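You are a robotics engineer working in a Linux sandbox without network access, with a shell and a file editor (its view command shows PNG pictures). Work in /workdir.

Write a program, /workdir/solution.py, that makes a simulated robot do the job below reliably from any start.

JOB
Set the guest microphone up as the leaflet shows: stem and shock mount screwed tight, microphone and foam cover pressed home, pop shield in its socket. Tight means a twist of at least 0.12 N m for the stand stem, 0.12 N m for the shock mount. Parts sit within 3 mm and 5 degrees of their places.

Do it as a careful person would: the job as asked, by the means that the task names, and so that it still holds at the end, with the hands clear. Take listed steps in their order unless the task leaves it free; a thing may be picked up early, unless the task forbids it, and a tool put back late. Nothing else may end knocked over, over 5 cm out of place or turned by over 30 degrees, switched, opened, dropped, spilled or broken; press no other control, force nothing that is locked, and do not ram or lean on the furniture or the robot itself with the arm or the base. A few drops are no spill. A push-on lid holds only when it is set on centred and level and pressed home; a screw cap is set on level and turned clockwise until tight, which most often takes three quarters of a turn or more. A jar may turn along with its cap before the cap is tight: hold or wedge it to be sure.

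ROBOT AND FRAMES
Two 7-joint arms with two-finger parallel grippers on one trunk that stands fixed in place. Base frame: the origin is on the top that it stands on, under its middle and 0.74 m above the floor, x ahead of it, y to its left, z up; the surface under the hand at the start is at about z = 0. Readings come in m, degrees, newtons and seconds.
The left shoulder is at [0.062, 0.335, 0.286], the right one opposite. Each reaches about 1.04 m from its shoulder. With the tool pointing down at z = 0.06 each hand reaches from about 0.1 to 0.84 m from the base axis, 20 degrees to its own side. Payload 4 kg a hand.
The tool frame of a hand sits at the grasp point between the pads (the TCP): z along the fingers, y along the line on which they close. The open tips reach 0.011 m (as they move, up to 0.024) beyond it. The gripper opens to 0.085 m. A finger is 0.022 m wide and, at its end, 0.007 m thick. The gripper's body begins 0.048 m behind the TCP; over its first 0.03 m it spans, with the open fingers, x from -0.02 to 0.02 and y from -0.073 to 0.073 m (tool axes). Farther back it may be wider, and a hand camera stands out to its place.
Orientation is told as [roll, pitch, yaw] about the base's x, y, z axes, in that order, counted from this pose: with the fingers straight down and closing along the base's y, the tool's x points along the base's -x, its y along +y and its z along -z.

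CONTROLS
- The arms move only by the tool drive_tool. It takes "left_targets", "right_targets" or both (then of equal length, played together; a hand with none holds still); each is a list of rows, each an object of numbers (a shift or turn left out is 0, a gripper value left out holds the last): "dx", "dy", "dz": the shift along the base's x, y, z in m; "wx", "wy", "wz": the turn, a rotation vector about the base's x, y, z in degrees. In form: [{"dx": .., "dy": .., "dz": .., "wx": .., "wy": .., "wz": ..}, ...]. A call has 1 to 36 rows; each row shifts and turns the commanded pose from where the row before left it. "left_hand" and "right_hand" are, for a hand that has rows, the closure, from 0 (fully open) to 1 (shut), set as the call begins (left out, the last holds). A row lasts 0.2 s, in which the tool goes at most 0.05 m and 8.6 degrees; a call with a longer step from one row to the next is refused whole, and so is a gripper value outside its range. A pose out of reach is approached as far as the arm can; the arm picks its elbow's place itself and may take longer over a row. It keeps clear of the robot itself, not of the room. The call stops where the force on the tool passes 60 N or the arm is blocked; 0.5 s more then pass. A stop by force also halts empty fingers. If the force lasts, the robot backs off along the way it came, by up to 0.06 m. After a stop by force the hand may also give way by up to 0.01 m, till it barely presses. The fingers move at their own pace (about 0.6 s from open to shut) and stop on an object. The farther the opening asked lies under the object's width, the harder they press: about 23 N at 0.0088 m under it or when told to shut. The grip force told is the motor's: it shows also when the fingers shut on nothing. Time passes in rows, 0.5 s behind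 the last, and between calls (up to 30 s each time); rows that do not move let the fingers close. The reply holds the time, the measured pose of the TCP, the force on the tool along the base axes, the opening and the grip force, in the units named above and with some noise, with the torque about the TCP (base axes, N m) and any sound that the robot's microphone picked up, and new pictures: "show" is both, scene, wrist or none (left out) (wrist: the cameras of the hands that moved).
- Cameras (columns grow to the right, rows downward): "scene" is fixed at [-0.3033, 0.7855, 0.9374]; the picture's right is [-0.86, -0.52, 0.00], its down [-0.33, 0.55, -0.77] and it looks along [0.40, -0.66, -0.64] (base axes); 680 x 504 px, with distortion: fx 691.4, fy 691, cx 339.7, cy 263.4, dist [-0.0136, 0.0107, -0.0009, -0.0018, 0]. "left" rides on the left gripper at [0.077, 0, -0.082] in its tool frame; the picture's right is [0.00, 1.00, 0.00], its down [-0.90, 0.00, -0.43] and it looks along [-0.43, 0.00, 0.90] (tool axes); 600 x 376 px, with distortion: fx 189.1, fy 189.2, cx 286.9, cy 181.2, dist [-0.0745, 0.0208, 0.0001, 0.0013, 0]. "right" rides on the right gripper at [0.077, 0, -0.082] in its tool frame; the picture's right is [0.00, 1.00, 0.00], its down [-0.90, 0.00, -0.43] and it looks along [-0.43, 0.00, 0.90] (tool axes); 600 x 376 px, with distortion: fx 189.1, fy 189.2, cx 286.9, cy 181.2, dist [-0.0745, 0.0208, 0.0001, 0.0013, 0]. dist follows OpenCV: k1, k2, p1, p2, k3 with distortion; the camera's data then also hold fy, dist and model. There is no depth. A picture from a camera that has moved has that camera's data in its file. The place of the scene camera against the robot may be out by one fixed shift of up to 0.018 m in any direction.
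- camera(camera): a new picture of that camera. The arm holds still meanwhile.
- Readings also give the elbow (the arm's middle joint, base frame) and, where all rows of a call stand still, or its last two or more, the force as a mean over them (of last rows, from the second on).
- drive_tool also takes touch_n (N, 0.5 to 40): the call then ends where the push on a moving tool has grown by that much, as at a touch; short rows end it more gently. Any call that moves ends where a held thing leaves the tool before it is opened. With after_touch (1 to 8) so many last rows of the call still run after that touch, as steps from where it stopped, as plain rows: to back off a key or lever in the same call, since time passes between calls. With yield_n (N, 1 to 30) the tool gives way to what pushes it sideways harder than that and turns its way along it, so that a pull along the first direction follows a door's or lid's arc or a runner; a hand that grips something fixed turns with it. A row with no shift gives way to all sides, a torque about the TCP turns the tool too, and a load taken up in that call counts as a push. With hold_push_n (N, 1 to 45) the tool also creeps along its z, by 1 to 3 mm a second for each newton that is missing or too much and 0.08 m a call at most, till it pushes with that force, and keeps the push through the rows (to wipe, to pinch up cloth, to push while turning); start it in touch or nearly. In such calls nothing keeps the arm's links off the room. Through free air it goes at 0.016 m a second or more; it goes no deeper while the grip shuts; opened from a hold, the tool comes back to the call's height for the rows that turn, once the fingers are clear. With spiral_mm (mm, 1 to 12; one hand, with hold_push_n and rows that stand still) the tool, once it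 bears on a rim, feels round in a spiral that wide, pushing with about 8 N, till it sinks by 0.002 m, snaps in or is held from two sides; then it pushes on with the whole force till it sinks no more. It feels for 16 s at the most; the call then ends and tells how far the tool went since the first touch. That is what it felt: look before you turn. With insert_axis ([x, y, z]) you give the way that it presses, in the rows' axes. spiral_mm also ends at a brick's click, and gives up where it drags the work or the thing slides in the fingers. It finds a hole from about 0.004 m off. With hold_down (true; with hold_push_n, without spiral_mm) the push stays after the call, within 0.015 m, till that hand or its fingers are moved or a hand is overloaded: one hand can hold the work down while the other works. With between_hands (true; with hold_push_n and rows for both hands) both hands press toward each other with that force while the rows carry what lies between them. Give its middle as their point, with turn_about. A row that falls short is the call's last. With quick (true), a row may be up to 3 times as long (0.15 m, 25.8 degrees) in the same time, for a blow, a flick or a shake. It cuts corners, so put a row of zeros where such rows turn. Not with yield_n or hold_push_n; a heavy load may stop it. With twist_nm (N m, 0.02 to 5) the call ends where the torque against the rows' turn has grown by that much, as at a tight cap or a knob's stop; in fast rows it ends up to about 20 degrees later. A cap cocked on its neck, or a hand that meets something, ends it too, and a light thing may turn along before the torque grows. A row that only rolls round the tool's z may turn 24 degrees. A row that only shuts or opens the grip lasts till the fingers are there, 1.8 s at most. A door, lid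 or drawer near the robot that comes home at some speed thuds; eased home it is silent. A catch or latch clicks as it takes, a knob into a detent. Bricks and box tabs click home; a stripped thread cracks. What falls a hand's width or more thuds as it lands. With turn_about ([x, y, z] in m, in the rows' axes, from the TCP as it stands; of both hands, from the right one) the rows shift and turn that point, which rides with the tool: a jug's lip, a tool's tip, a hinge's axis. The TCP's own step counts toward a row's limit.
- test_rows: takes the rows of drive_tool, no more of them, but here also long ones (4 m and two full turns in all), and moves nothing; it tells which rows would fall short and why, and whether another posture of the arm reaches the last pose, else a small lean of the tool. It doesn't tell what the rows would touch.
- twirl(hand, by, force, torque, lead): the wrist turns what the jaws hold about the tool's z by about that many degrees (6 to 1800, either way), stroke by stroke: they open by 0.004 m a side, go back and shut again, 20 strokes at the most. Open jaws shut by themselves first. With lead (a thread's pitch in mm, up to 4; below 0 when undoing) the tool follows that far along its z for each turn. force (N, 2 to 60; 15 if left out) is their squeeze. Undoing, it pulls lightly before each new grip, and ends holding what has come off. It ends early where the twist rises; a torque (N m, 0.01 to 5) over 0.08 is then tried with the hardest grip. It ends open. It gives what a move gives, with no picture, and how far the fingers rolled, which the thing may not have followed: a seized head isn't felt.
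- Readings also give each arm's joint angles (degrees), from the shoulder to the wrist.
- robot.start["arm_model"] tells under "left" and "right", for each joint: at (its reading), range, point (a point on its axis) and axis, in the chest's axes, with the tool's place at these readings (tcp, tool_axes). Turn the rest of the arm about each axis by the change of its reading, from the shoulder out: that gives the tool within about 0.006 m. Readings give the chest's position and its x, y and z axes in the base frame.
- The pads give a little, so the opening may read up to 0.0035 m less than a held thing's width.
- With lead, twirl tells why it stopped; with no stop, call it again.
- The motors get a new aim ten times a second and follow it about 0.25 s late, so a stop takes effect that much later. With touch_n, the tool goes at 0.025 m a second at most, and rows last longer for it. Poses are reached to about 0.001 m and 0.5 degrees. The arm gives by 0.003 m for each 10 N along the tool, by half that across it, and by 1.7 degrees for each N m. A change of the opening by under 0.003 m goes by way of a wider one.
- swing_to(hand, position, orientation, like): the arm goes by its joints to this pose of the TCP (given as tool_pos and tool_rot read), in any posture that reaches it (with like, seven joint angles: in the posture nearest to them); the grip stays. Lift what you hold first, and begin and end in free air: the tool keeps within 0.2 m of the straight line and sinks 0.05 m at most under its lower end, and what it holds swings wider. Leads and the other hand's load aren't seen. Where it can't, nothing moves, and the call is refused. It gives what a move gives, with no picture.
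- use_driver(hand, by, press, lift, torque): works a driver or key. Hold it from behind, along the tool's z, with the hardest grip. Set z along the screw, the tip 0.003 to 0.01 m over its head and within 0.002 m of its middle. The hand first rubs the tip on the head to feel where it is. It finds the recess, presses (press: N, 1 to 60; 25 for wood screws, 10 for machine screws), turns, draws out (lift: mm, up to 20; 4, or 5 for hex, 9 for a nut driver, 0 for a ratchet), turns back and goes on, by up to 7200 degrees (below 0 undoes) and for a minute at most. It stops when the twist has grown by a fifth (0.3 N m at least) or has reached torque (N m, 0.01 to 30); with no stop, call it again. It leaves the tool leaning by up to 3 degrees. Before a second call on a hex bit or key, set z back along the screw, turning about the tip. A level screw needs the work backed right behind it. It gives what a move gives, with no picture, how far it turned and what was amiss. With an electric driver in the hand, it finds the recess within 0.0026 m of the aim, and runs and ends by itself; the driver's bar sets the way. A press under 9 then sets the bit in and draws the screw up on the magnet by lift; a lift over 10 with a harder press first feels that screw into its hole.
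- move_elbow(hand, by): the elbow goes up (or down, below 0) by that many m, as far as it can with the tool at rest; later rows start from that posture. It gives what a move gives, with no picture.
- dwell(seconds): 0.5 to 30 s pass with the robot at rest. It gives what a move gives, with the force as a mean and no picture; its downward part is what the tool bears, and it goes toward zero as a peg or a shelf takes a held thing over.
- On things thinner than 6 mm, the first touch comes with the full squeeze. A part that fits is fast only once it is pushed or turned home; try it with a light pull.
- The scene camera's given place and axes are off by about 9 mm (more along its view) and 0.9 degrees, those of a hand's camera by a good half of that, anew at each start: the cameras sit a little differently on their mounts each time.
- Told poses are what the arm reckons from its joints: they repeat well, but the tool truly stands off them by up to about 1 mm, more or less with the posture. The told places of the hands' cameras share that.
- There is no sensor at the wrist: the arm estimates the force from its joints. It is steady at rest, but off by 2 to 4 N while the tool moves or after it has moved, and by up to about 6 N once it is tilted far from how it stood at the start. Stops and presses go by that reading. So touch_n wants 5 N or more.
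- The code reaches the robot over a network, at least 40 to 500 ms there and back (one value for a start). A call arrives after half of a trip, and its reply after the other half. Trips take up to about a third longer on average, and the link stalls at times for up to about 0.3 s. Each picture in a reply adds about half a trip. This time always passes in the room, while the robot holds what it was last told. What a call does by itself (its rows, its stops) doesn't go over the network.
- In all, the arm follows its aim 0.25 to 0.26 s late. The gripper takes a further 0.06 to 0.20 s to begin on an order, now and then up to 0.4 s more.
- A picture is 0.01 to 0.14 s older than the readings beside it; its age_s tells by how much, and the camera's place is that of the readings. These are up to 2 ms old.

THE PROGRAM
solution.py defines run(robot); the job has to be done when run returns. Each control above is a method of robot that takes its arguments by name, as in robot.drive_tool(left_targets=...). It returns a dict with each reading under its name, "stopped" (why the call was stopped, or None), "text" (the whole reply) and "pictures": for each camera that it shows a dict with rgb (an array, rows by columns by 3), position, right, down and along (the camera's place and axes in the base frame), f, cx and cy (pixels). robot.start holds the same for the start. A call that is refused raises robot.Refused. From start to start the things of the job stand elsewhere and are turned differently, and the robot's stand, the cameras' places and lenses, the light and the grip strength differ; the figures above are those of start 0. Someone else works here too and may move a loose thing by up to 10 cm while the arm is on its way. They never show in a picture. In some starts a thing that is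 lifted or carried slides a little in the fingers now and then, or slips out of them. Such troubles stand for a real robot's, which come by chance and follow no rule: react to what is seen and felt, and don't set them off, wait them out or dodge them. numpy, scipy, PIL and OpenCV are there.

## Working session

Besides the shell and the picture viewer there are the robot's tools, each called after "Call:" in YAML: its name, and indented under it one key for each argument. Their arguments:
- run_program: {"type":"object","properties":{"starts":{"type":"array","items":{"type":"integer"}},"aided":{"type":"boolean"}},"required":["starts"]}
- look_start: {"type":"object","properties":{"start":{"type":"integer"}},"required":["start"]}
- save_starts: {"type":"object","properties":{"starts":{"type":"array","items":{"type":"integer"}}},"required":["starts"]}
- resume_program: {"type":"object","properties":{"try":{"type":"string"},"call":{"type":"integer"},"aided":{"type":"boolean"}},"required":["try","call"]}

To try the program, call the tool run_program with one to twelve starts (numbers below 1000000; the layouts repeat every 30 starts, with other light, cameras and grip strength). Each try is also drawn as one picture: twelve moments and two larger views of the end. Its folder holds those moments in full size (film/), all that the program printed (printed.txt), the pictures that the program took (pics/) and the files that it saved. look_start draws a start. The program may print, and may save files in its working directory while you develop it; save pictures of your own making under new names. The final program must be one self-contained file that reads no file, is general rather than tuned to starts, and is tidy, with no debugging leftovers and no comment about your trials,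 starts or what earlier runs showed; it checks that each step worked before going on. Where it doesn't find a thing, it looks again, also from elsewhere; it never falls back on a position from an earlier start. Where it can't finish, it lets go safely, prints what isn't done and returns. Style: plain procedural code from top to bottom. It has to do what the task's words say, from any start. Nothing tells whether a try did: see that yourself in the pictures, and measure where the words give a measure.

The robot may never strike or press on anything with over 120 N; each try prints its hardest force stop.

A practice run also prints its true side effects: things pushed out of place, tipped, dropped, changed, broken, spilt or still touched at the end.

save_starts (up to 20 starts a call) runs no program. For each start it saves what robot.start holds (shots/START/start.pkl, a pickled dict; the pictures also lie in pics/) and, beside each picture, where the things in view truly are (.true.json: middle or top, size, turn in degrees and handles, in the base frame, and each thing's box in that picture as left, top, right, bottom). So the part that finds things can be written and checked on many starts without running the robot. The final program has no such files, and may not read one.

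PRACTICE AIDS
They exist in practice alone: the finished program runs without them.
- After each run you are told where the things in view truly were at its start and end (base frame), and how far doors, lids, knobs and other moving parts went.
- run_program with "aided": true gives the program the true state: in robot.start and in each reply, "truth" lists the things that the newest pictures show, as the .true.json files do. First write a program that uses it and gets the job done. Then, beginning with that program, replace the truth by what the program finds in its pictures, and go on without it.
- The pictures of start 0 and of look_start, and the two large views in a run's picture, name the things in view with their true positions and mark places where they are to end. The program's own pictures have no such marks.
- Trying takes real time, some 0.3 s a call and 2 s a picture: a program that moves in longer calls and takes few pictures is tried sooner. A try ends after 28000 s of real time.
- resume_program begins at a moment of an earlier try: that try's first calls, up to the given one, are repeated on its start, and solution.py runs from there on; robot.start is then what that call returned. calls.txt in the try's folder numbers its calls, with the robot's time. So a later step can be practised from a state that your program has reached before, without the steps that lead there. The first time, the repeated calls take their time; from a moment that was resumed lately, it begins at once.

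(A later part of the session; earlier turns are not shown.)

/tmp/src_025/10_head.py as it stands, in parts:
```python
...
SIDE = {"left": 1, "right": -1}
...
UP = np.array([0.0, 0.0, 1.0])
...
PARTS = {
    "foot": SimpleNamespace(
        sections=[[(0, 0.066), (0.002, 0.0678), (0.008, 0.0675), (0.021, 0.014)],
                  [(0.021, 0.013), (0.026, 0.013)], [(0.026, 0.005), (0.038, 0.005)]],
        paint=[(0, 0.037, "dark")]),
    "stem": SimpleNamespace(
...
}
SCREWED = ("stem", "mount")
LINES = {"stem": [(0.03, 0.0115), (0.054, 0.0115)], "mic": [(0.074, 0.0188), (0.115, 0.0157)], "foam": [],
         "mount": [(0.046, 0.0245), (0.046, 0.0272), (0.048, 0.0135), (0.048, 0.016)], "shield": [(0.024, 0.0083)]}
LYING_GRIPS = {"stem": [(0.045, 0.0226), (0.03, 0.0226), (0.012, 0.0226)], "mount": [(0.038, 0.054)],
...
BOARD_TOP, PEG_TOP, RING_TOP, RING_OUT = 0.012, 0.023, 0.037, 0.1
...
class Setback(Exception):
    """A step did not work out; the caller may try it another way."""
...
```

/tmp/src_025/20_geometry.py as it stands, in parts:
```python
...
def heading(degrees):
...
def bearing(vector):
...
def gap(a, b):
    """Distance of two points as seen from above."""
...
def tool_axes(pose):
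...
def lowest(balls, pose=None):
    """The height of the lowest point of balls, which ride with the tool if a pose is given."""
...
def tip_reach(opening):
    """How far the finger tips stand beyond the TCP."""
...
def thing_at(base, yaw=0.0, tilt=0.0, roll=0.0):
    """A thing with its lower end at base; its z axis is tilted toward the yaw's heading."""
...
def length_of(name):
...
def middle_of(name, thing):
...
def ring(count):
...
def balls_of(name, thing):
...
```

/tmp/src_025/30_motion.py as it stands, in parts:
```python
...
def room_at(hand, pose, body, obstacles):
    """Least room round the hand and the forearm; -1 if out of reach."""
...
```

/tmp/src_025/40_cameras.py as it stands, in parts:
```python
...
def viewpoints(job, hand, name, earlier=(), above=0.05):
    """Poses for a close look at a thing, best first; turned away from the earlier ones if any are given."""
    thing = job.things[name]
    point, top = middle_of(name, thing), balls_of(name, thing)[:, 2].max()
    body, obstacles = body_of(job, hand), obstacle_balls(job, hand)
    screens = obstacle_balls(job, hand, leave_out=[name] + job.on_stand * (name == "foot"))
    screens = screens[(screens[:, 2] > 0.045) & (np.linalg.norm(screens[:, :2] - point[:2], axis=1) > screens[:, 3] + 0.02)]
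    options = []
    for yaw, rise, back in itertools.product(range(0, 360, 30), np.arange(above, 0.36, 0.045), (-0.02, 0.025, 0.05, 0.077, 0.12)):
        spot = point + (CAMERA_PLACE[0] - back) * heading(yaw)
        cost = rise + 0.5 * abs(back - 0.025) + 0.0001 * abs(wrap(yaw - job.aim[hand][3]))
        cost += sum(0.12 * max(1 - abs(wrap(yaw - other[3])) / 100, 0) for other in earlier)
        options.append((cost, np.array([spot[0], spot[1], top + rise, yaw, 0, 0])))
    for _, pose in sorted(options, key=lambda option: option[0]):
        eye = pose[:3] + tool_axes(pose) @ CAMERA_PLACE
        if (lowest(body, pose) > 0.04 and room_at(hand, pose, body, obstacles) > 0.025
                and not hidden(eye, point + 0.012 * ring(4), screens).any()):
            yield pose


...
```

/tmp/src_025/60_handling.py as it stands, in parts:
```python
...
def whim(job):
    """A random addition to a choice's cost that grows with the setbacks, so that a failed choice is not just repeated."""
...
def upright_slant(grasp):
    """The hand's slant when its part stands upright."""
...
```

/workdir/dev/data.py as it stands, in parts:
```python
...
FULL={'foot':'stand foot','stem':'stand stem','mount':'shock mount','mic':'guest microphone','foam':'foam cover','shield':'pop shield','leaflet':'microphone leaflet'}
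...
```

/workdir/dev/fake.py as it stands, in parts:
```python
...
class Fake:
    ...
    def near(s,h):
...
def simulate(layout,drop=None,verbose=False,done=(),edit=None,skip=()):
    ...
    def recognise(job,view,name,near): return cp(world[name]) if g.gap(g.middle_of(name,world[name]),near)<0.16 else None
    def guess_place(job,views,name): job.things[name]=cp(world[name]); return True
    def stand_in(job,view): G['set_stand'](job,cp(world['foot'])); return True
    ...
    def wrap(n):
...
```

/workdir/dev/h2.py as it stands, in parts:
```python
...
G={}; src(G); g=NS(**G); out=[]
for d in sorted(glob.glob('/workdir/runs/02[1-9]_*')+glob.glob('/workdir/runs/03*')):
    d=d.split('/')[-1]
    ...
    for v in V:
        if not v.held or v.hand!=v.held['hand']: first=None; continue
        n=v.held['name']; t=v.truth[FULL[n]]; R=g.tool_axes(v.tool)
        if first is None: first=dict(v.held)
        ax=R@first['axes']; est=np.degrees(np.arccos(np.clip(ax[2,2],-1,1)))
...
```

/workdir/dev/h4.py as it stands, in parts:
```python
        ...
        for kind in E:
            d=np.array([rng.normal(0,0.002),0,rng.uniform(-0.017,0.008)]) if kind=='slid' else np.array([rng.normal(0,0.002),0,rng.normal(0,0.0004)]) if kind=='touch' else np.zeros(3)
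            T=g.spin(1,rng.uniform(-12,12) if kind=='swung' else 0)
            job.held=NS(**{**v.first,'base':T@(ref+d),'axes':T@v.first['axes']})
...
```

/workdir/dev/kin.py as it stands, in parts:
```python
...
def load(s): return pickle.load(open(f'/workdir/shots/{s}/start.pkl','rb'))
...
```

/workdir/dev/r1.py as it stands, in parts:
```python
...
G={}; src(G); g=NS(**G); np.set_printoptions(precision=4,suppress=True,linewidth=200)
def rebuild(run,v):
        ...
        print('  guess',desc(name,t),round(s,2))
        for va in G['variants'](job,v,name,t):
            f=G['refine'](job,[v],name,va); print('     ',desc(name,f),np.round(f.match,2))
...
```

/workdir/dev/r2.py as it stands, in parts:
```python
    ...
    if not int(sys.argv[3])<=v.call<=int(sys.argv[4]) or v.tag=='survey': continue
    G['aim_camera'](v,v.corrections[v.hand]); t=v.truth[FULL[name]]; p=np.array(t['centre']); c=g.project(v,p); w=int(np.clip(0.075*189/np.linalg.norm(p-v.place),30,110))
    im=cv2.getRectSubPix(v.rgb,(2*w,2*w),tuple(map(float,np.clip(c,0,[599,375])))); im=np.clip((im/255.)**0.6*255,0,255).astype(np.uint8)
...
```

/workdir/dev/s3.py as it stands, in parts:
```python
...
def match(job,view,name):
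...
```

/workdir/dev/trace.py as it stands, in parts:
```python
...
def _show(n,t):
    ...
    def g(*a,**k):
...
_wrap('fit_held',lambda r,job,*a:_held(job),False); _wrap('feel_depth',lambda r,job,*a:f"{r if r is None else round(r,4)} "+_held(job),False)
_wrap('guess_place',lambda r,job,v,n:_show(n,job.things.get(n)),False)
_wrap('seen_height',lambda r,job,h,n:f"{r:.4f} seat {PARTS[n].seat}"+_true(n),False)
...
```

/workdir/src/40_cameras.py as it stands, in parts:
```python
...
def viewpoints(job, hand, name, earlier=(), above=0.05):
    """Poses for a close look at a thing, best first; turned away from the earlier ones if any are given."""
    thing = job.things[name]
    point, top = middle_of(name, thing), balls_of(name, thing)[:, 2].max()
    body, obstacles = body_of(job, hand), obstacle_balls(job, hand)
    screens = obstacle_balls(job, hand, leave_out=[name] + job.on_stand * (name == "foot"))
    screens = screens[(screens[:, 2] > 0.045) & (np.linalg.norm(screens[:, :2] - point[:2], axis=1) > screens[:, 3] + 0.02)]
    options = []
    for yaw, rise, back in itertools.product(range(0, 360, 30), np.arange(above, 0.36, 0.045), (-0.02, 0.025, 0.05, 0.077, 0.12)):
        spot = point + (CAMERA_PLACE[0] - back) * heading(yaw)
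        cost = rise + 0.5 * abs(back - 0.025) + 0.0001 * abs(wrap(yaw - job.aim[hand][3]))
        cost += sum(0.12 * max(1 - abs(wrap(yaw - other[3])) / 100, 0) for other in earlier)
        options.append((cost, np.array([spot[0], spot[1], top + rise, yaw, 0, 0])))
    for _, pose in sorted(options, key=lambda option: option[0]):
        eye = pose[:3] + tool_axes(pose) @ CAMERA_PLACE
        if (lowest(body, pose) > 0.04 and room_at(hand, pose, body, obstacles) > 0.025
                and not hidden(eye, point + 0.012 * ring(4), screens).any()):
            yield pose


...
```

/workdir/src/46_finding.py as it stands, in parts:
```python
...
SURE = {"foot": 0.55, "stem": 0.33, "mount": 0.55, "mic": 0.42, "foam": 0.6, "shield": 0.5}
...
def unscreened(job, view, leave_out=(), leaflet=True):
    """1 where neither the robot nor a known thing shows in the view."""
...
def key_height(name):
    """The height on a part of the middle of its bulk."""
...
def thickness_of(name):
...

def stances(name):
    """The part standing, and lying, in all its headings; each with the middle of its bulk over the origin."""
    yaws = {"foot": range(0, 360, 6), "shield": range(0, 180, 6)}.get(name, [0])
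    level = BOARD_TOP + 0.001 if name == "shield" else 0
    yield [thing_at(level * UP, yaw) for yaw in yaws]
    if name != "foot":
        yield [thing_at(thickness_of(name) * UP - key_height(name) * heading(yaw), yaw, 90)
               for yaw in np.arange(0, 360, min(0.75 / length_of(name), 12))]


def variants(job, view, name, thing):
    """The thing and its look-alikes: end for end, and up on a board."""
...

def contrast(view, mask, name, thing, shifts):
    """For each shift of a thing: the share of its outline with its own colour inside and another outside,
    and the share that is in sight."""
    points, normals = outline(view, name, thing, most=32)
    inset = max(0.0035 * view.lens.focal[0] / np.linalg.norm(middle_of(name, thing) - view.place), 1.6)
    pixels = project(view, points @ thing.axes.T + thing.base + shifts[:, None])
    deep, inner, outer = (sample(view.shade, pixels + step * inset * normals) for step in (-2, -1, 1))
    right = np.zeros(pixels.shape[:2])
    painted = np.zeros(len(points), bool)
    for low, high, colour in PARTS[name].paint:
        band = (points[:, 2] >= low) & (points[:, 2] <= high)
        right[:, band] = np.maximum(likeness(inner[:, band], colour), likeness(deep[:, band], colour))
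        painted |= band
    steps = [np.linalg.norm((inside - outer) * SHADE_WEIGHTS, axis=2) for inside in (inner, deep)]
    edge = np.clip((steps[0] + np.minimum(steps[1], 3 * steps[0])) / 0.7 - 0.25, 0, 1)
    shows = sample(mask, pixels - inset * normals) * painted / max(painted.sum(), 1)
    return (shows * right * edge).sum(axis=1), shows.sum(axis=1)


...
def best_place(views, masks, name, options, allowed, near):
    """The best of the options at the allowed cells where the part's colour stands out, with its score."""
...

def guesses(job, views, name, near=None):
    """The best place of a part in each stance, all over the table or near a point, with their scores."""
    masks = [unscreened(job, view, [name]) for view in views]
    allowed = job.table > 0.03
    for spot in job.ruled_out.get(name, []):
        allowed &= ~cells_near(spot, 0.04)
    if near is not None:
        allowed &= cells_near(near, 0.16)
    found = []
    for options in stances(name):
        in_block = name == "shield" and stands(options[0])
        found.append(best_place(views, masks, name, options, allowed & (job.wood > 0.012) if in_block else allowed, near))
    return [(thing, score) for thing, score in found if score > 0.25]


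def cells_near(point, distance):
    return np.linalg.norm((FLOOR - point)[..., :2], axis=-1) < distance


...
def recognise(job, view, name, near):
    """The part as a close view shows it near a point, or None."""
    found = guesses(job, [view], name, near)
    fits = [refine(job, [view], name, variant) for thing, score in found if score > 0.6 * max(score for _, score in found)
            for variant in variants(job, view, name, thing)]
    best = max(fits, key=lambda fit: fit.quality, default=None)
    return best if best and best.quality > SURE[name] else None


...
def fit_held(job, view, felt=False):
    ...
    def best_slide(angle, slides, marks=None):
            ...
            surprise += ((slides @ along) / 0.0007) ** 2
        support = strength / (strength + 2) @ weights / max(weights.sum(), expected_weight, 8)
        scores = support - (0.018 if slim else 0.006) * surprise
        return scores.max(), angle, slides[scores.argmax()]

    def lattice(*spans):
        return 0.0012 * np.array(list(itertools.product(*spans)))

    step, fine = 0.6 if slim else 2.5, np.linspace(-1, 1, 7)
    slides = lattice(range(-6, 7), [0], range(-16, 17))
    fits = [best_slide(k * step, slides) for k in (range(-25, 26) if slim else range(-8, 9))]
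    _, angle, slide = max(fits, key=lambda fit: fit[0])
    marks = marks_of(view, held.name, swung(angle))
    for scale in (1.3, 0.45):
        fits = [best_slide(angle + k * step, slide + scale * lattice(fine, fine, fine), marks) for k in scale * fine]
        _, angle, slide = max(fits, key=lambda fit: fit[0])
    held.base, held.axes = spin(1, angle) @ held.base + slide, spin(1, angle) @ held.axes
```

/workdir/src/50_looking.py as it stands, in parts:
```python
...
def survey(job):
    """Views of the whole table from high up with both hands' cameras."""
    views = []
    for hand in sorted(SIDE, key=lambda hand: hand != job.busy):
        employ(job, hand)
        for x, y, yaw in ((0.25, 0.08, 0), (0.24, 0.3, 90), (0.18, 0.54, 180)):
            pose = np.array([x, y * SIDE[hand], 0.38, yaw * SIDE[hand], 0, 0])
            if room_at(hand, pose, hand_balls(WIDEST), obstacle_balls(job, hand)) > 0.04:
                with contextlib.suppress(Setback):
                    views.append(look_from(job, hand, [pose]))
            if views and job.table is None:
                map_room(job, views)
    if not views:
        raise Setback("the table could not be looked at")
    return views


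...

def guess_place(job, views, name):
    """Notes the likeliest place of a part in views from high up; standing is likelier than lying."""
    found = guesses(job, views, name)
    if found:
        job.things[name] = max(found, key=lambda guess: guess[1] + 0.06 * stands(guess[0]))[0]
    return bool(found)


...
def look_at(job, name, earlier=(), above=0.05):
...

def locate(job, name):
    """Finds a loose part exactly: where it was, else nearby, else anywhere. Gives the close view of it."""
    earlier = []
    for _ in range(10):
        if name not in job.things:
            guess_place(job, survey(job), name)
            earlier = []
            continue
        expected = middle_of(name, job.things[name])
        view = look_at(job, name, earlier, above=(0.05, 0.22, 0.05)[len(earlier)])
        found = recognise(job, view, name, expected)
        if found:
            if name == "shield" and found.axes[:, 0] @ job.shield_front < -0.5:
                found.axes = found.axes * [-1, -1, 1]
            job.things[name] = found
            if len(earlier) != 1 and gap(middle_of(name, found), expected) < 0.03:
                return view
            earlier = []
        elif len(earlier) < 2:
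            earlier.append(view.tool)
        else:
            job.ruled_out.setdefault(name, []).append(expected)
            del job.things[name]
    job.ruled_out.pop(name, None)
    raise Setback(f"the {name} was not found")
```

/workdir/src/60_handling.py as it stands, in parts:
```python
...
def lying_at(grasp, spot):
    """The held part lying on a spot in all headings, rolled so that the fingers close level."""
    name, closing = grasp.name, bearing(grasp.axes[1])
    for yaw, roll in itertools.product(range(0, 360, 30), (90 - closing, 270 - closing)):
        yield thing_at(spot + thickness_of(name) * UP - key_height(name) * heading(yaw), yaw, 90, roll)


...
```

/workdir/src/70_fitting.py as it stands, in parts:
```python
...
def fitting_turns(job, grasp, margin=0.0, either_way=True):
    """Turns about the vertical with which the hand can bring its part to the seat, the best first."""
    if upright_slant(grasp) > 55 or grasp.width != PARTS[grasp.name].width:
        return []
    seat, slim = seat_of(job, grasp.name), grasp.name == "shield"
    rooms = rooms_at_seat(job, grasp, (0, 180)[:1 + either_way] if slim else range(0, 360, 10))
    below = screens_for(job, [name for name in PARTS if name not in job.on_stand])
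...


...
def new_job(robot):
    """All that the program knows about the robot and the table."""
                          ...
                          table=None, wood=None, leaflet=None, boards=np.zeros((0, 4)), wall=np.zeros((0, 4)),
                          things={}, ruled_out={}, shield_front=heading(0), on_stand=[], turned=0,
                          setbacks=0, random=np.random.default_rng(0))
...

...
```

```bash
cd /workdir && python - <<'EOF'
import re
def sub(f,a,b,n=1):
    s=open(f).read(); assert s.count(a)>=1,(f,a); open(f,'w').write(s.replace(a,b) if n==0 else s.replace(a,b,n))
f='src/10_head.py'
sub(f,'SCREWED = ("stem", "mount")\n','SCREWED = ("stem", "mount")\nRESTING_TILTS = {"foot": [0], "stem": [0, 90], "mount": [0, 54, 90, 180], "mic": [0, 90], "foam": [0, 90, 180], "shield": [0, 90]}\n')
f='src/46_finding.py'
s=open(f).read()
a=s.index('def stances(name):'); b=s.index('def contrast(')
s=s[:a]+'''def resting(name, spot, yaw, tilt, roll=0.0):
    """A part at rest, with the middle of its bulk over a spot."""
    thing = thing_at(spot, yaw, tilt, roll)
    sunk = (np.vstack(PARTS[name].sections) @ [thing.axes[2, 2], -np.sin(np.radians(tilt))]).min()
    thing.base -= key_height(name) * thing.axes[:, 2] * [1, 1, 0] + sunk * UP
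    return thing


def stances(job, name, exact):
    """The ways a part can rest over the origin, each in all its headings and with the cells where it can be so.

    Only an exact search tells a part on a board from one on the table.
    """
    grounds = [(0, job.table > 0.03)]
    if exact and name != "foot":
        grounds.append((BOARD_TOP, cv2.dilate(job.wood, np.ones((17, 17), np.uint8)) > 0))
    for tilt in RESTING_TILTS[name]:
        yaws = {"foot": range(0, 360, 6), "shield": range(0, 180, 6)}.get(name, [0])
        yaws = np.arange(0, 360, min(0.75 / length_of(name), 12)) if tilt % 180 else yaws
        for level, cells in [(BOARD_TOP + 0.001, job.wood > 0.012)] if (name, tilt) == ("shield", 0) else grounds:
            yield [resting(name, level * UP, yaw, tilt) for yaw in yaws], cells


def end_for_end(name, thing):
    """The thing, and if it lies flat, its look-alike with the ends swapped."""
    if abs(thing.axes[2, 2]) > 0.1 or name == "shield":
        return [thing]
    return [thing, SimpleNamespace(base=thing.base + 2 * key_height(name) * thing.axes[:, 2], axes=thing.axes * [1, -1, -1])]


'''+s[b:]
a=s.index('def guesses('); b=s.index('def cells_near(')
s=s[:a]+'''def guesses(job, views, name, near=None, ruled_out=()):
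    """The best place of a part in each stance, near a point or all over the table, with their scores."""
    masks = [unscreened(job, view, [name]) for view in views]
    allowed = job.table > 0.03 if near is None else cells_near(near, 0.16)
    for spot in ruled_out:
        allowed &= ~cells_near(spot, 0.04)
    found = [best_place(views, masks, name, options, allowed & cells, near)
             for options, cells in stances(job, name, exact=near is not None) if (allowed & cells).any()]
    return [(thing, score) for thing, score in found if score > 0.25]


'''+s[b:]
s=s.replace('for variant in variants(job, view, name, thing)]','for variant in end_for_end(name, thing)]')
open(f,'w').write(s)

f='src/50_looking.py'
sub(f,'''def guess_place(job, views, name):
    """Notes the likeliest place of a part in views from high up; standing is likelier than lying."""
    found = guesses(job, views, name)''','''def guess_place(job, views, name, ruled_out=()):
    """Notes the likeliest place of a part in views from high up; standing is likelier than lying."""
    found = guesses(job, views, name, ruled_out=ruled_out)''')
sub(f,'''            pose = np.array([x, y * SIDE[hand], 0.38, yaw * SIDE[hand], 0, 0])
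''','''            pose = np.array([x, y * SIDE[hand], 0.38, (yaw + 40 * np.sin(3 * whim(job))) * SIDE[hand], 0, 0])
''')
s=open(f).read()
a=s.index('def locate(')
s=s[:a]+'''def close_look(job, name):
    """Looks for a part near its supposed place: from close by, from higher up, from another side.

    Gives the close view that shows it, or None.
    """
    earlier = []
    for _ in range(7):
        expected = middle_of(name, job.things[name])
        try:
            view = look_at(job, name, earlier, above=(0.05, 0.22, 0.05)[len(earlier)])
        except Setback:
            break
        found = recognise(job, view, name, expected)
        if found:
            if name == "shield" and found.axes[:, 0] @ job.shield_front < -0.5:
                found.axes = found.axes * [-1, -1, 1]
            job.things[name] = found
            if len(earlier) != 1 and gap(middle_of(name, found), expected) < 0.03:
                return view
        earlier = [] if found else earlier + [view.tool]
        if len(earlier) == 3:
            break
    return None


def locate(job, name):
    """Finds a loose part exactly: where it was, else wherever a survey shows its like. Gives the close view of it."""
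    view = close_look(job, name) if name in job.things else None
    overview, ruled_out = [] if view else survey(job), []
    while view is None:
        if len(ruled_out) == 3 or not guess_place(job, overview, name, ruled_out):
            raise Setback(f"the {name} was not found")
        ruled_out.append(middle_of(name, job.things[name]))
        view = close_look(job, name)
    return view
'''
open(f,'w').write(s)
sub('src/70_fitting.py','things={}, ruled_out={}, ','things={}, ')
sub('src/40_cameras.py','''        cost = rise + 0.5 * abs(back - 0.025) + 0.0001 * abs(wrap(yaw - job.aim[hand][3]))
''','''        cost = rise + 0.5 * abs(back - 0.025) + 0.0001 * abs(wrap(yaw - job.aim[hand][3])) + 0.015 * whim(job)
''')
sub('src/60_handling.py','''        yield thing_at(spot + thickness_of(name) * UP - key_height(name) * heading(yaw), yaw, 90, roll)''','''        yield resting(grasp.name, spot, yaw, 90, roll)''')
sub('src/60_handling.py','''    name, closing = grasp.name, bearing(grasp.axes[1])
''','''    closing = bearing(grasp.axes[1])
''')
sub('src/70_fitting.py','''    if upright_slant(grasp) > 55 or grasp.width != PARTS[grasp.name].width:
        return []
''','''    covered = length_of(grasp.name) - (tip_reach(grasp.width) * UP - grasp.base) @ grasp.axes[:, 2]
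    if upright_slant(grasp) > 55 or grasp.width != PARTS[grasp.name].width or covered < 0.011:
        return []
''')
sub('dev/r1.py',"G['variants'](job,v,name,t)","G['end_for_end'](name,t)")
sub('dev/fake.py',"def guess_place(job,views,name):","def guess_place(job,views,name,ruled_out=()):")
sub('dev/trace.py',"lambda r,job,v,n:_show(n,job.things.get(n))","lambda r,job,v,n,*a:_show(n,job.things.get(n))")
EOF
cat > dev/r3.py <<'EOF'
# replay recognise on all recorded 'locate' views; compare with truth
import os; os.environ['OMP_NUM_THREADS']='1'
from r1 import *
import time
def true_axis(t):
    a=np.radians(t['tilt']); return [np.r_[np.sin(a)*g.heading(t['yaw']+s)[:2],np.cos(a)] for s in (90,-90)]
for run in sys.argv[1:]:
    log=open(f'/workdir/runs/{run}/log.txt').read().split('\n'); names={}; cur=None
    for l in log:
        m=re.match(r'>+ locate (\w+)',l)
        if m: cur=m[1]
        m=re.match(r'(\d+) \[',l)
        if m: names[int(m[1])]=cur
    cnt={}; out=run
    for v in load(run):
        if v.tag!='locate': continue
        n=names.get(v.call) or names.get(v.call-1); cnt[n]=cnt.get(n,0)+1
        if cnt[n]>int(os.environ.get('N',6)) or n not in os.environ.get('P','stem mount mic foam shield').split() or n not in v.things: continue
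        job=rebuild(run,v); t=v.truth[FULL[n]]; near=g.middle_of(n,job.things[n]); t0=time.process_time(); f=G['recognise'](job,v,n,near)
        hi='H' if v.tool[2]-near[2]>0.2 and n!='shield' else ''; tag=f" |{n}{hi}@{v.call}" + (f" t{t['tilt']}" if t['tilt'] else '')+('B' if 0.005<t['foot_top_z'][0] and n!='shield' else '')
        if f is None: out+=tag+(f" NONE(d{g.gap(near,t['centre']):.2f})")
        else:
            e=np.linalg.norm(g.middle_of(n,f)-t['centre'])*1000; dt=abs(np.degrees(np.arccos(np.clip(f.axes[2,2],-1,1)))-t['tilt'])
            if e>3 or dt>4 or f.quality<g.SURE[n]+0.1 or t['tilt']: out+=tag+f" q{f.quality:.2f}"+(f" WRONG e{e:.0f} dt{dt:.0f}" if e>3 or dt>4 else '')
    print(out,flush=True)
EOF
cd dev && T=570 ./par.sh r3.py $(ls ../runs | grep '^025')
```

```text
025_start12 |mountH@168B NONE(d0.01) |mountH@211B NONE(d0.04)
025_start14
025_start22
025_start24
025_start26 |stem@84 t90 q0.52 WRONG e1 dt4 |stem@103 t90 q0.56 |stem@106 t90 q0.49 WRONG e3 dt0 |stem@125 t90 q0.73 |mount@416 t90 q0.76 |mount@436 t54 q0.88 |mountH@440 t54 q0.90 |mount@445 t54 q0.92 |mount@480 t54 q0.91 |mountH@484 t54 q0.64 WRONG e8 dt54
025_start28
025_start13
025_start2 |shield@392 t91 q0.87 |shield@395 t91 q0.77 |shield@425 t91 q0.75 |shield@469 t91 q0.50 WRONG e152 dt1 |shield@472 t91 NONE(d0.15)
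025_start23
025_start25
025_start27
025_start29
```

```bash
cd /workdir && awk '/install shield/{f=1} f' runs/025_start2/log.txt | grep 'SETBACK\|= take\|= recognise\|= guess_place\|hand_over\|set_down\|>>> take\|force\|touch' | cut -c1-230 | head -40; cd dev; python r2.py 025_start2 shield 385 480; sed -i 's/0.075\*189/(0.16 if name=="shield" else 0.075)*189/; s/,30,110))/,30,180))/' r2.py;  python r2.py 025_start2 shield 385 480
```

```text
  = recognise shield mid[0.3206,-0.4356,0.128] z0.0130 y99.4 t0.0 q0.98 TRUE [0.321,-0.438,0.128] y-81.0 t0 z0.013 cpu5.7
>>> take shield
285 [855.9] drive r {rows: (12,[0.0,0.0,-0.06,0.0,0.0,0.0]),touch_n: 9} -> p[0.3194,-0.4354,0.2227] r[0.0,0.2,-170.5] F[-0.6,-1.1,0.3] M[0.08,-0.14,0.01] o0.0259 j[3,2,26,122,-1,56,34]  
  = take shield held shield base[0.0004,-0.0,0.2097] axis[0.003,0.0,-1.0] mid[0.3208,-0.435,0.1738] z0.0588 y-80.4 t0.1 q-1.00 TRUE [0.321,-0.436,0.174] y-81.0 t0 z0.058 cpu0.4
295 [875.5] drive r {rows: (30,[0.0,0.0,-0.035,0.0,0.0,0.0]),touch_n: 6} -> p[0.3171,-0.2335,0.2357] r[0.1,0.1,-149.3] F[1.5,-1.3,-0.1] M[0.27,0.1,0.06] o0.0101 j[22,0,2,120,0,59,10]  
  = recognise foot mid[0.285,-0.1776,0.019] z-0.0000 y-81.5 t0.0 q0.60 TRUE [0.286,-0.18,0.019] y-81.0 t0 z0.0 cpu2.2
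305 [895.2] drive r {rows: (30,[0.0,0.0,-0.035,0.0,0.0,0.0]),touch_n: 6} -> p[0.3184,-0.2341,0.2344] r[-0.1,0.3,-148.8] F[0.7,-0.9,0.7] M[0.15,0.03,-0.04] o0.0101 j[21,1,1,120,0,59,12]  
  = recognise foot mid[0.2851,-0.1775,0.019] z0.0000 y-81.5 t0.0 q0.65 TRUE [0.286,-0.18,0.019] y-81.0 t0 z0.0 cpu3.2
315 [916.7] drive r {rows: (30,[0.0,0.0,-0.035,0.0,0.0,0.0]),touch_n: 6} -> p[0.3219,-0.2326,0.2391] r[-0.1,0.3,-145.6] F[0.4,-0.4,-0.9] M[0.06,-0.17,0.05] o0.0101 j[20,1,0,119,0,60,14]  
  = recognise foot mid[0.2849,-0.1774,0.019] z0.0000 y-81.3 t0.0 q0.65 TRUE [0.286,-0.18,0.019] y-81.0 t0 z0.0 cpu2.6
325 [936.7] drive r {rows: (30,[0.0,0.0,-0.035,0.0,0.0,0.0]),touch_n: 6} -> p[0.3172,-0.2349,0.2387] r[0.0,0.3,-149.2] F[-0.3,-0.4,-1.0] M[0.07,-0.03,0.01] o0.0101 j[22,0,2,120,0,60,11]  
  = recognise foot mid[0.2851,-0.1775,0.019] z0.0000 y-81.5 t0.0 q0.62 TRUE [0.286,-0.18,0.019] y-81.0 t0 z0.0 cpu2.0
335 [956.9] drive r {rows: (30,[0.0,0.0,-0.035,0.0,0.0,0.0]),touch_n: 6} -> p[0.3146,-0.2375,0.2437] r[-0.2,0.4,-152.7] F[2.0,-0.9,-0.9] M[0.01,0.08,0.09] o0.0101 j[20,-1,0,120,0,60,8]  
345 [974.5] drive r {rows: (30,[0.0,0.0,-0.035,0.0,0.0,0.0]),touch_n: 6} -> p[0.3159,-0.2362,0.2442] r[-0.1,0.4,-151.4] F[1.5,-0.8,-0.5] M[0.06,0.11,0.04] o0.0101 j[19,-1,0,120,0,60,9]  
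!! SETBACK in line_up : the shield could not be lined up
  = recognise foot mid[0.285,-0.1774,0.019] z0.0000 y-81.1 t0.0 q0.62 TRUE [0.286,-0.18,0.019] y-81.0 t0 z0.0 cpu3.2
355 [995.3] drive r {rows: (30,[0.0,0.0,-0.035,0.0,0.0,0.0]),touch_n: 6} -> p[0.3157,-0.2358,0.2438] r[-0.1,0.3,-150.9] F[0.3,-1.4,0.6] M[0.14,0.01,0.17] o0.0101 j[20,0,1,120,0,60,10]  
  = recognise foot mid[0.2851,-0.1772,0.019] z0.0000 y-81.3 t0.0 q0.60 TRUE [0.286,-0.18,0.019] y-81.0 t0 z0.0 cpu3.0
365 [1016.1] drive r {rows: (30,[0.0,0.0,-0.035,0.0,0.0,0.0]),touch_n: 6} -> p[0.3139,-0.2375,0.2426] r[-0.3,0.7,-153.1] F[1.3,-1.4,0.4] M[0.18,0.03,0.14] o0.0101 j[19,-1,0,120,0,60,8]  
  = recognise foot mid[0.2849,-0.1772,0.019] z0.0000 y-81.4 t0.0 q0.62 TRUE [0.286,-0.18,0.019] y-81.0 t0 z0.0 cpu2.8
375 [1034.6] drive r {rows: (30,[0.0,0.0,-0.035,0.0,0.0,0.0]),touch_n: 6} -> p[0.3129,-0.238,0.2665] r[-0.1,0.3,-154.1] F[2.0,0.6,0.9] M[-0.11,0.18,-0.02] o0.0101 j[20,-2,1,117,0,65,6] stopped in row 17 (right hand): the force on 
378 [1039.0] drive r {rows: (14,[0.0,0.0,-0.0165,0.0,0.0,0.0]),touch_n: 6} -> p[0.3114,-0.232,0.2665] r[-0.3,0.8,-154.7] F[0.4,0.1,0.6] M[0.03,-0.09,0.03] o0.0101 j[21,-3,0,117,0,65,5] stopped in row 6 (right hand): the force on t
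382 [1044.2] drive r {rows: (14,[0.0,0.0,-0.0165,0.0,0.0,0.0]),touch_n: 6} -> p[0.3111,-0.2332,0.2665] r[-0.1,0.2,-154.2] F[0.0,-1.7,-0.1] M[0.11,-0.06,-0.04] o0.0101 j[21,-2,0,117,0,65,5] stopped in row 6 (right hand): the force 
385 [1049.9] drive r {rows: (14,[0.0,0.0,-0.0165,0.0,0.0,0.0]),touch_n: 6} -> p[0.3117,-0.2318,0.2531] r[0.1,0.8,-154.7] F[2.1,-0.9,1.9] M[0.14,-0.23,-0.1] o0.0101 j[21,-2,0,119,0,62,4]  
386 [1053.3] drive r {rows: (14,[0.0,0.0,-0.0164,0.0,0.0,0.0]),touch_n: 7} -> p[0.3119,-0.232,0.2428] r[0.1,0.7,-154.7] F[1.5,-2.3,-0.8] M[0.25,-0.15,0.12] o0.0101 j[20,-1,0,120,0,60,4] stopped in row 13 (right hand): the force on
!! SETBACK in seen_height right shield : the shield is not on the stand
  = recognise shield mid[0.3625,-0.1687,0.0083] z0.0083 y76.4 t90.0 q0.87 TRUE [0.364,-0.171,0.008] y-87.0 t91 z-0.004 cpu2.6
  = recognise shield mid[0.363,-0.1693,0.0083] z0.0083 y76.6 t90.0 q0.77 TRUE [0.364,-0.171,0.008] y-87.0 t91 z-0.004 cpu5.0
>>> take shield
!! SETBACK in travel left : no free way for the left hand
!! SETBACK in travel right : no free way for the right hand
421 [1149.4] drive r {rows: (7,[-0.0021,-0.0081,-0.0297,0.0,0.0,0.0]),touch_n: 9} -> p[0.3648,-0.1622,0.0351] r[-0.3,-15.4,-103.5] F[0.9,-0.5,2.4] M[0.03,0.06,0.1] o0.022 j[32,39,-7,114,21,42,21] stopped in row 7 (right hand): the
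!! SETBACK in take shield : the fingers met something on the way to the shield
  = recognise shield mid[0.3629,-0.1695,0.0083] z0.0083 y76.6 t90.0 q0.75 TRUE [0.364,-0.171,0.008] y-87.0 t91 z-0.004 cpu4.1
>>> take shield
!! SETBACK in travel left : no free way for the left hand
!! SETBACK in travel right : no free way for the right hand
!! SETBACK in travel right : no free way for the right hand
463 [1264.7] drive l {rows: (7,[-0.0019,-0.0083,-0.0297,0.0,0.0,0.0]),touch_n: 9} -> p[0.3669,-0.1622,0.0345] r[-0.2,-15.6,-103.3] F[1.3,2.5,0.0] M[-0.38,0.24,0.09] o0.0224 j[48,49,-6,89,-15,33,-116] stopped in row 7 (left hand): 
!! SETBACK in take shield : the fingers met something on the way to the shield
```

View /workdir/pics/a.png

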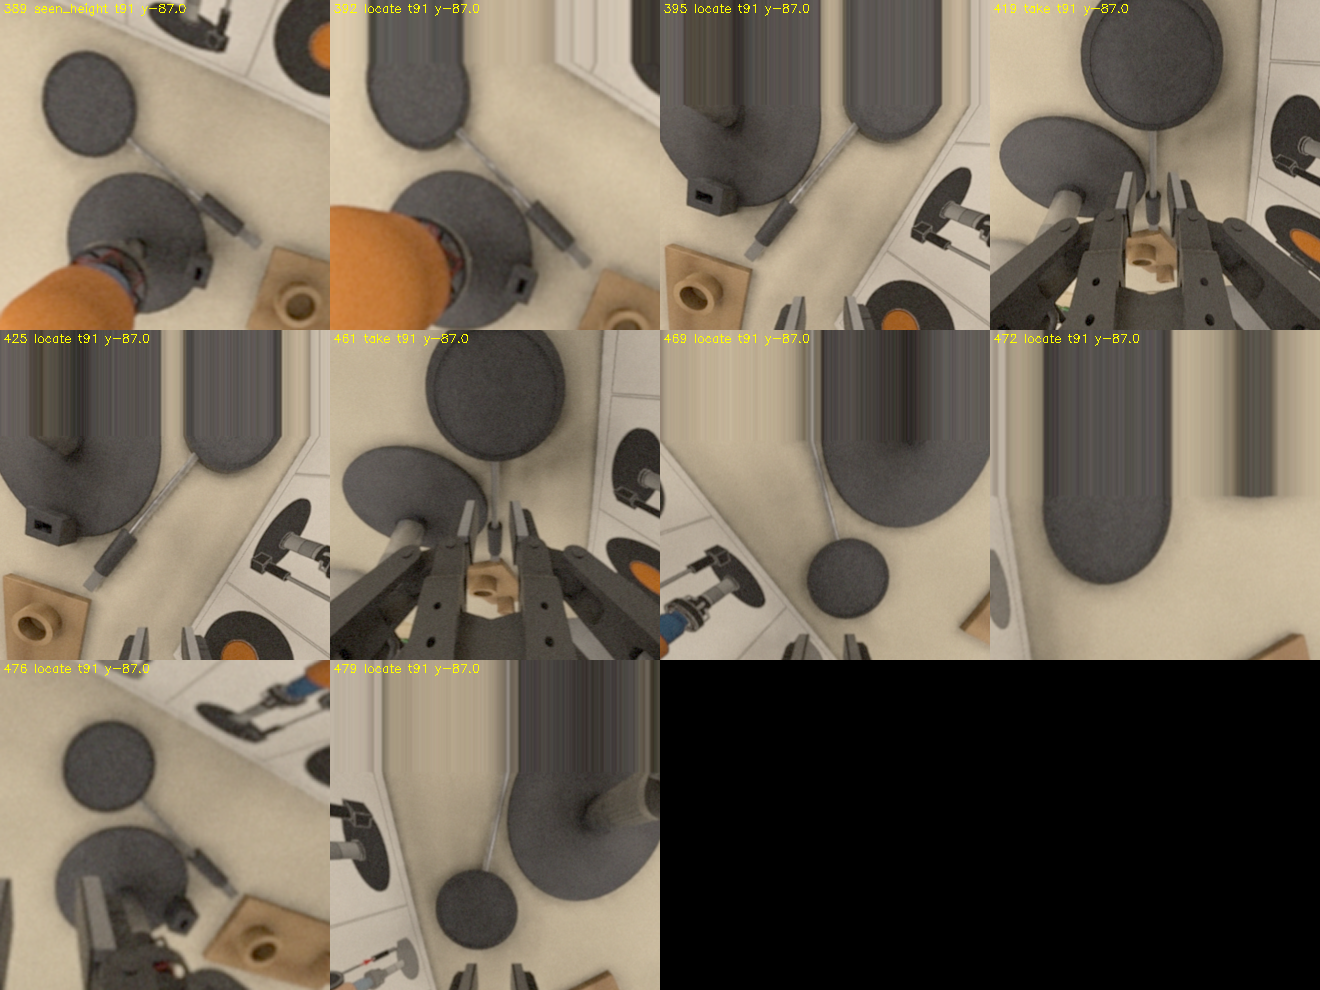

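```bash
cd /workdir && python - <<'EOF'
def sub(f,a,b):
    s=open(f).read(); assert s.count(a)==1,(f,a,s.count(a)); open(f,'w').write(s.replace(a,b))
f='src/40_cameras.py'
sub(f,'''    point, top = middle_of(name, thing), balls_of(name, thing)[:, 2].max()
''','''    point, balls = middle_of(name, thing), balls_of(name, thing)
''')
sub(f,'''        options.append((cost, np.array([spot[0], spot[1], top + rise, yaw, 0, 0])))
''','''        options.append((cost, np.array([spot[0], spot[1], balls[:, 2].max() + rise, yaw, 0, 0])))
''')
sub(f,'''        if (lowest(body, pose) > 0.04 and room_at(hand, pose, body, obstacles) > 0.025
''','''        outward, _, depth = ((balls[:, :3] - eye) @ tool_axes(pose)).T
        in_frame = (outward + balls[:, 3] < 0.3 * depth).all()
        if (in_frame and lowest(body, pose) > 0.04 and room_at(hand, pose, body, obstacles) > 0.025
''')
sub(f,'''point + 0.012 * ring(4), screens).any()):''','''point + 0.012 * ring(4), screens).any()):''')
f='src/46_finding.py'
sub(f,'''    step, fine = 0.6 if slim else 2.5, np.linspace(-1, 1, 7)
    slides = lattice(range(-6, 7), [0], range(-16, 17))
    fits = [best_slide(k * step, slides) for k in (range(-25, 26) if slim else range(-8, 9))]
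''','''    step, steps = {"shield": (0.6, 25), "mount": (2.5, 24)}.get(held.name, (2.5, 8))
    fine, sideways = np.linspace(-1, 1, 7), 6 + int(upright_slant(held) > 20) * 7
    slides = lattice(range(-sideways, sideways + 1), [0], range(-16, 24))
    fits = [best_slide(k * step, slides) for k in range(-steps, steps + 1)]
''')
sub('dev/h4.py',"rng.uniform(-0.017,0.008)","rng.uniform(-0.026,0.008)")
sub('dev/h4.py',"rng.uniform(-12,12) if","rng.uniform(-12,12)*(4 if name=='mount' else 1) if")
sub('dev/h2.py',"glob.glob('/workdir/runs/02[1-9]_*')","glob.glob('/workdir/runs/02[4-9]_*')")
sub('dev/h2.py',"if not v.held or v.hand!=v.held['hand']: first=None; continue","if not v.held or v.hand!=v.held['hand']: first=None; continue\n        if first and v.tag=='find_stand' and sum(o.run==d and o.name==v.held['name'] for o in out)>3: continue\n        if v.tag not in ('find_stand','set_down'): continue")
EOF
cd dev; python h2.py; ls new.py 2>/dev/null; V=swung ./par.sh h4.py stem mount mic foam shield
```

```text
Counter({'stem': 64, 'shield': 25, 'mount': 24, 'foam': 22, 'mic': 21})
   024_start13 119 sl0 [0. 0. 0.] [-6.3  0.3  1.8] 10.4 True
   024_start13 122 sl1 [0. 0. 0.] [-6.   1.   0.4] 5.9 True
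   024_start13 141 sl4 [0. 0. 0.] [-8.1  1.9  6. ] 2.8 True
   024_start22 102 sl0 [0. 0. 0.] [-11.   -0.2   2.5] 9.1 True
   024_start22 108 sl6 [0. 0. 0.] [-1.3 -0.2  3.2] 0.4 True
   025_start13 104 sl1 [0. 0. 0.] [-1.4  0.7  3.2] 0.3 True
   025_start28 118 sl0 [0. 0. 0.] [-0.5  0.2  3. ] 0.9 True
stem none 32 mean [-0.9  0.3  1.1] p50 [0.9 0.6 0.9 0.4] p90 [2.4 1.5 3.4 0.7] max [8.9 2.1 9.6 0.7] fail 0 0.4s
stem slid 32 mean [-0.9  0.2  1.1] p50 [1.1 0.5 0.9 0. ] p90 [2.1 1.4 3.1 0.4] max [5.4 1.7 6.4 1.1] fail 0 0.4s
stem touch 32 mean [-0.6  0.3  0.6] p50 [0.9 0.6 0.5 0.4] p90 [2.1 1.4 1.5 1.1] max [4.9 1.7 6.2 1.5] fail 0 0.4s
stem swung 32 mean [-1.6  0.2  1. ] p50 [1.2 0.4 1.  0.9] p90 [5.7 1.5 3.  2.7] max [11.   1.9  6.  10.4] fail 0 0.4s
   024_start13 583 sl15 [0. 0. 0.] [ 0.7  0.4 -5.5] 3.9 True
mic none 21 mean [0.  0.2 0. ] p50 [0.5 0.5 0.5 0.4] p90 [1.2 1.  0.7 0.4] max [1.7 2.1 1.  0.7] fail 0 0.3s
mic slid 21 mean [ 0.2  0.2 -0.1] p50 [0.6 0.5 0.5 0.4] p90 [1.4 1.  1.  0.7] max [1.7 1.9 2.7 0.7] fail 0 0.3s
mic touch 21 mean [ 0.1  0.2 -0.1] p50 [0.4 0.5 0.2 0.4] p90 [1.3 1.  0.6 0.4] max [1.7 2.1 0.9 0.7] fail 0 0.3s
mic swung 21 mean [ 0.3  0.2 -0.2] p50 [0.5 0.4 0.5 0.5] p90 [1.3 1.  1.  1. ] max [2.2 2.1 5.5 3.9] fail 0 0.3s
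   024_start13 642 sl1 [0. 0. 0.] [-21.7  -0.3   0.1] 5.6 True
   024_start15 341 sl0 [0. 0. 0.] [30.5  0.2 -2.5] 9.5 True
   024_start16 323 sl0 [0. 0. 0.] [18.3  0.   0.4] 6.1 True
   024_start18 336 sl0 [0. 0. 0.] [29.7  0.3 -1.9] 9.5 True
   024_start19 294 sl0 [0. 0. 0.] [-36.3   0.   -1.1] 10.5 True
   024_start20 298 sl0 [0. 0. 0.] [27.1  0.  -4.4] 7.5 True
   024_start21 428 sl0 [0. 0. 0.] [28.9  0.3 -1.7] 8.5 True
   025_start13 314 sl1 [0. 0. 0.] [-26.8  -0.5  -0.3] 7.4 True
   025_start2 300 sl0 [0. 0. 0.] [40.8 -1.  -3.7] 12.3 True
   025_start2 310 sl0 [0. 0. 0.] [-26.4  -0.7  -0.9] 7.8 True
   025_start23 323 sl0 [0. 0. 0.] [-31.   -0.5  -1.3] 9.5 True
   025_start24 309 sl0 [0. 0. 0.] [ 7.6 -0.5  1. ] 2.5 True
   025_start25 324 sl1 [0. 0. 0.] [-3.9  0.  -2.1] 1.2 True
   025_start28 313 sl0 [0. 0. 0.] [  7.   -0.2 -17.8] 3.5 True
   025_start29 319 sl0 [0. 0. 0.] [24.5  0.  -1.1] 7.7 True
shield none 25 mean [-0.6 -0.2  0.3] p50 [1.  0.2 0.7 0.2] p90 [2.1 0.5 1.2 0.4] max [2.6 0.9 1.7 0.6] fail 0 0.3s
shield slid 25 mean [-0.2 -0.3 -1.3] p50 [1.1 0.3 0.8 0.2] p90 [2.4 0.8 2.1 0.3] max [ 5.1  1.2 21.1  0.9] fail 0 0.3s
shield touch 25 mean [-0.5 -0.2 -0. ] p50 [0.9 0.3 0.2 0.1] p90 [2.1 0.5 0.6 0.5] max [3.5 1.2 1.1 0.8] fail 0 0.3s
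shield swung 25 mean [ 2.6 -0.2 -1.3] p50 [7.6 0.3 1.  3.5] p90 [30.8  0.5  3.2  9.5] max [40.8  1.  17.8 12.3] fail 0 0.3s
   024_start14 381 sl5 [0. 0. 0.] [ 2.9  0.9 -1.7] 3.6 True
   024_start9 208 sl30 [0. 0. 0.] [-11.4   1.9  11.2] 19.0 True
   025_start23 193 sl45 [0. 0. 0.] [-3.5  0.5  1.6] 9.2 True
mount none 24 mean [ 0.1  0.5 -0.5] p50 [0.6 0.3 0.7 0. ] p90 [1.4 1.5 1.2 0.4] max [1.7 2.1 1.5 1. ] fail 0 1.3s
mount slid 24 mean [ 0.1  0.4 -0.4] p50 [0.6 0.4 0.6 0. ] p90 [1.4 1.5 1.1 0.4] max [2.  2.1 1.6 0.7] fail 0 1.3s
mount touch 24 mean [-0.1  0.4 -0.2] p50 [0.7 0.6 0.3 0. ] p90 [1.3 1.5 0.8 0.6] max [1.5 2.1 0.9 0.8] fail 0 1.3s
mount swung 24 mean [-0.2  0.5 -0. ] p50 [0.6 0.6 0.8 0.2] p90 [2.5 1.5 1.7 3. ] max [11.4  1.9 11.2 19. ] fail 0 1.3s
   024_start13 619 sl0 [0. 0. 0.] [-1.9 -0.5 -0.9] 5.8 True
   024_start17 245 sl15 [0. 0. 0.] [-1.5  0.2  0.2] 4.1 True
   024_start18 299 sl0 [0. 0. 0.] [-1.9  0.5 -0.7] 7.9 True
   024_start19 260 sl15 [0. 0. 0.] [-0.7  0.2 -0.8] 4.5 True
   024_start21 291 sl0 [0. 0. 0.] [-1.6  1.  -0.1] 4.6 True
   024_start9 323 sl0 [0. 0. 0.] [-1.4 -0.9 -0. ] 3.7 True
   025_start12 443 sl0 [0. 0. 0.] [1.7 0.  1. ] 7.1 True
   025_start14 268 sl0 [0. 0. 0.] [-1.7 -0.3  0.2] 8.0 True
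   025_start2 263 sl0 [0. 0. 0.] [-1.6 -1.  -1.1] 7.4 True
   025_start22 323 sl0 [0. 0. 0.] [-1.3  1.9 -0.4] 4.3 True
   025_start24 271 sl1 [0. 0. 0.] [-1.   0.5 -1.3] 7.0 True
   025_start27 276 sl16 [0. 0. 0.] [-3.6  0.   0.7] 10.2 True
   025_start28 285 sl0 [0. 0. 0.] [-1.  -0.2 -0.3] 7.7 True
foam none 22 mean [-0.5  0.   0.4] p50 [0.6 0.3 0.4 0.4] p90 [1.  1.4 1.  0.4] max [2.1 2.1 1.4 0.4] fail 0 0.2s
foam slid 22 mean [-0.5  0.   0.3] p50 [0.6 0.3 0.5 0. ] p90 [1.1 1.4 1.1 0.4] max [1.9 2.1 1.5 0.4] fail 0 0.2s
foam touch 22 mean [-0.4  0.   0.2] p50 [0.5 0.3 0.2 0.4] p90 [1.2 1.4 0.6 0.4] max [2.3 2.1 0.7 0.7] fail 0 0.2s
foam swung 22 mean [-1.   0.  -0.1] p50 [1.  0.4 0.7 4.2] p90 [1.9 1.4 1.2 7.9] max [ 3.6  2.1  1.3 10.2] fail 0 0.2s
```

```bash
cd /workdir && cat dev/build.py dev/hook.py dev/sum.sh dev/seg.sh | cut -c1-240
```

```text
import sys,glob
parts=[open(f).read().rstrip('\n') for f in sorted(glob.glob('/workdir/src/*.py'))]
out='\n\n\n'.join(parts)+'\n'
if sys.argv[1]!='final':
    out+='\n\n'+open('/workdir/dev/hook.py').read()
    for f in sys.argv[2:]: out+='\n\n'+open('/workdir/dev/'+f).read()
    out+='\n\nrun=hooked(run)\n'
open('/workdir/solution.py','w').write(out); compile(out,'solution.py','exec'); print(len(out.split('\n')),'lines')
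# ---- dev hook
import json,pickle,time as _time,traceback
TRUTH={}; LOG=[None]
def log(*a):
    print(*[np.round(x,4).tolist() if isinstance(x,np.ndarray) else (round(float(x),4) if isinstance(x,(float,np.floating)) else x) for x in a],file=LOG[0],flush=True)
def tlog(*names):
    for n in names:
        t=TRUTH.get(FULL.get(n,n))
        if t: log('    TRUE',n,t['centre'],'yaw',t['yaw'],'tilt',t['tilt'],t['foot_top_z'])
FULL={'foot':'stand foot','stem':'stand stem','mount':'shock mount','mic':'guest microphone','foam':'foam cover','shield':'pop shield','leaflet':'microphone leaflet'}
class Spy:
    def __init__(s,r):
        s.r=r; s.start=r.start; s.Refused=r.Refused; s.n=0; s.cpu=_time.process_time(); s.pics=[]
        for t in r.start.get('truth',[]): TRUTH[t['name']]=t
    def __getattr__(s,name):
        def f(**k):
            s.n+=1; cpu=_time.process_time()-s.cpu
            d={}; h=k.get('hand')
            for a,v in k.items():
                if a.endswith('_targets'):
                    h=a[:-8]; d['rows']=(len(v),[round(sum(r.get(x,0) for r in v),4 if x[0]=='d' else 1) for x in ('dx','dy','dz','wx','wy','wz')])
                elif a!='hand': d[a]=np.round(v,3).tolist() if isinstance(v,(list,float)) else v
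            try: r=getattr(s.r,name)(**k)
            except s.r.Refused as e:
                log(s.n,name,d,'REFUSED',e); raise
            s.cpu=_time.process_time()
            for t in r.get('truth',[]): TRUTH[t['name']]=t
            c=f' cpu{cpu:.1f}' if cpu>0.5 else ''
            if name=='test_rows':
                if 'fall short' in r['text']: log(s.n,'test_rows',h,d,r['text'][-260:],c)
                return r
            if h is None or h+'_tool_pos' not in r: log(s.n,name,d,c); return r
            std={'stopped','text','time','truth','pictures','chest position','chest axes'}
            ex={a:v for a,v in r.items() if a not in std and not a.startswith('stopped in') and 'joints allow' not in a and not (a.split('_',1)[0] in ('left','right') and a.split('_',1)[-1] in ('tool_pos','tool_rot','contact_force','moment'
            log(f"{s.n} [{r['time']}]{c} {name[:5]} {h[0]} {str(d).replace(chr(39),'')} -> p{r[h+'_tool_pos']} r{r[h+'_tool_rot']} F{r[h+'_contact_force']} M{r[h+'_moment']} o{r[h+'_opening']} j{[round(x) for x in r[h+'_joint angles']]}".re
            return r
        return f
def hooked(inner):
    def run(robot):
        LOG[0]=open('log.txt','w')
        try: inner(Spy(robot))
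        except Exception: log(traceback.format_exc()); print(traceback.format_exc()[-500:])
    return run
#!/bin/bash
for d in $(ls -d /workdir/runs/$1_* | sort -V); do echo -n "${d##*start}: "; grep -E '^!!|^> install|^>+ (set_down|hand_over|survey)|Traceback' $d/log.txt | sed -E 's/!! SETBACK in /!/; s/^> install //; s/^>+ //; s/ : /:/; s/the (left|right
#!/bin/bash
# seg.sh run pattern before after [nth]
f=/workdir/runs/$1/log.txt; n=$(grep -nE "$2" $f | sed -n "${5:-1}p" | cut -d: -f1); a=$((n-$3)); [ $a -lt 1 ] && a=1
sed -n "$a,$((n+$4))p" $f | sed -E 's/rows: //; s/,show: [a-z]+//; s/ M\[[^]]*\]//; s/ j\[[^]]*\]//; s/stopped in row [0-9]+ \([a-z]+ hand\): //; s/the force on the tool changed.*measured one/TOUCH/; s/\{.(left|right) hand out of reach.*/SH
```

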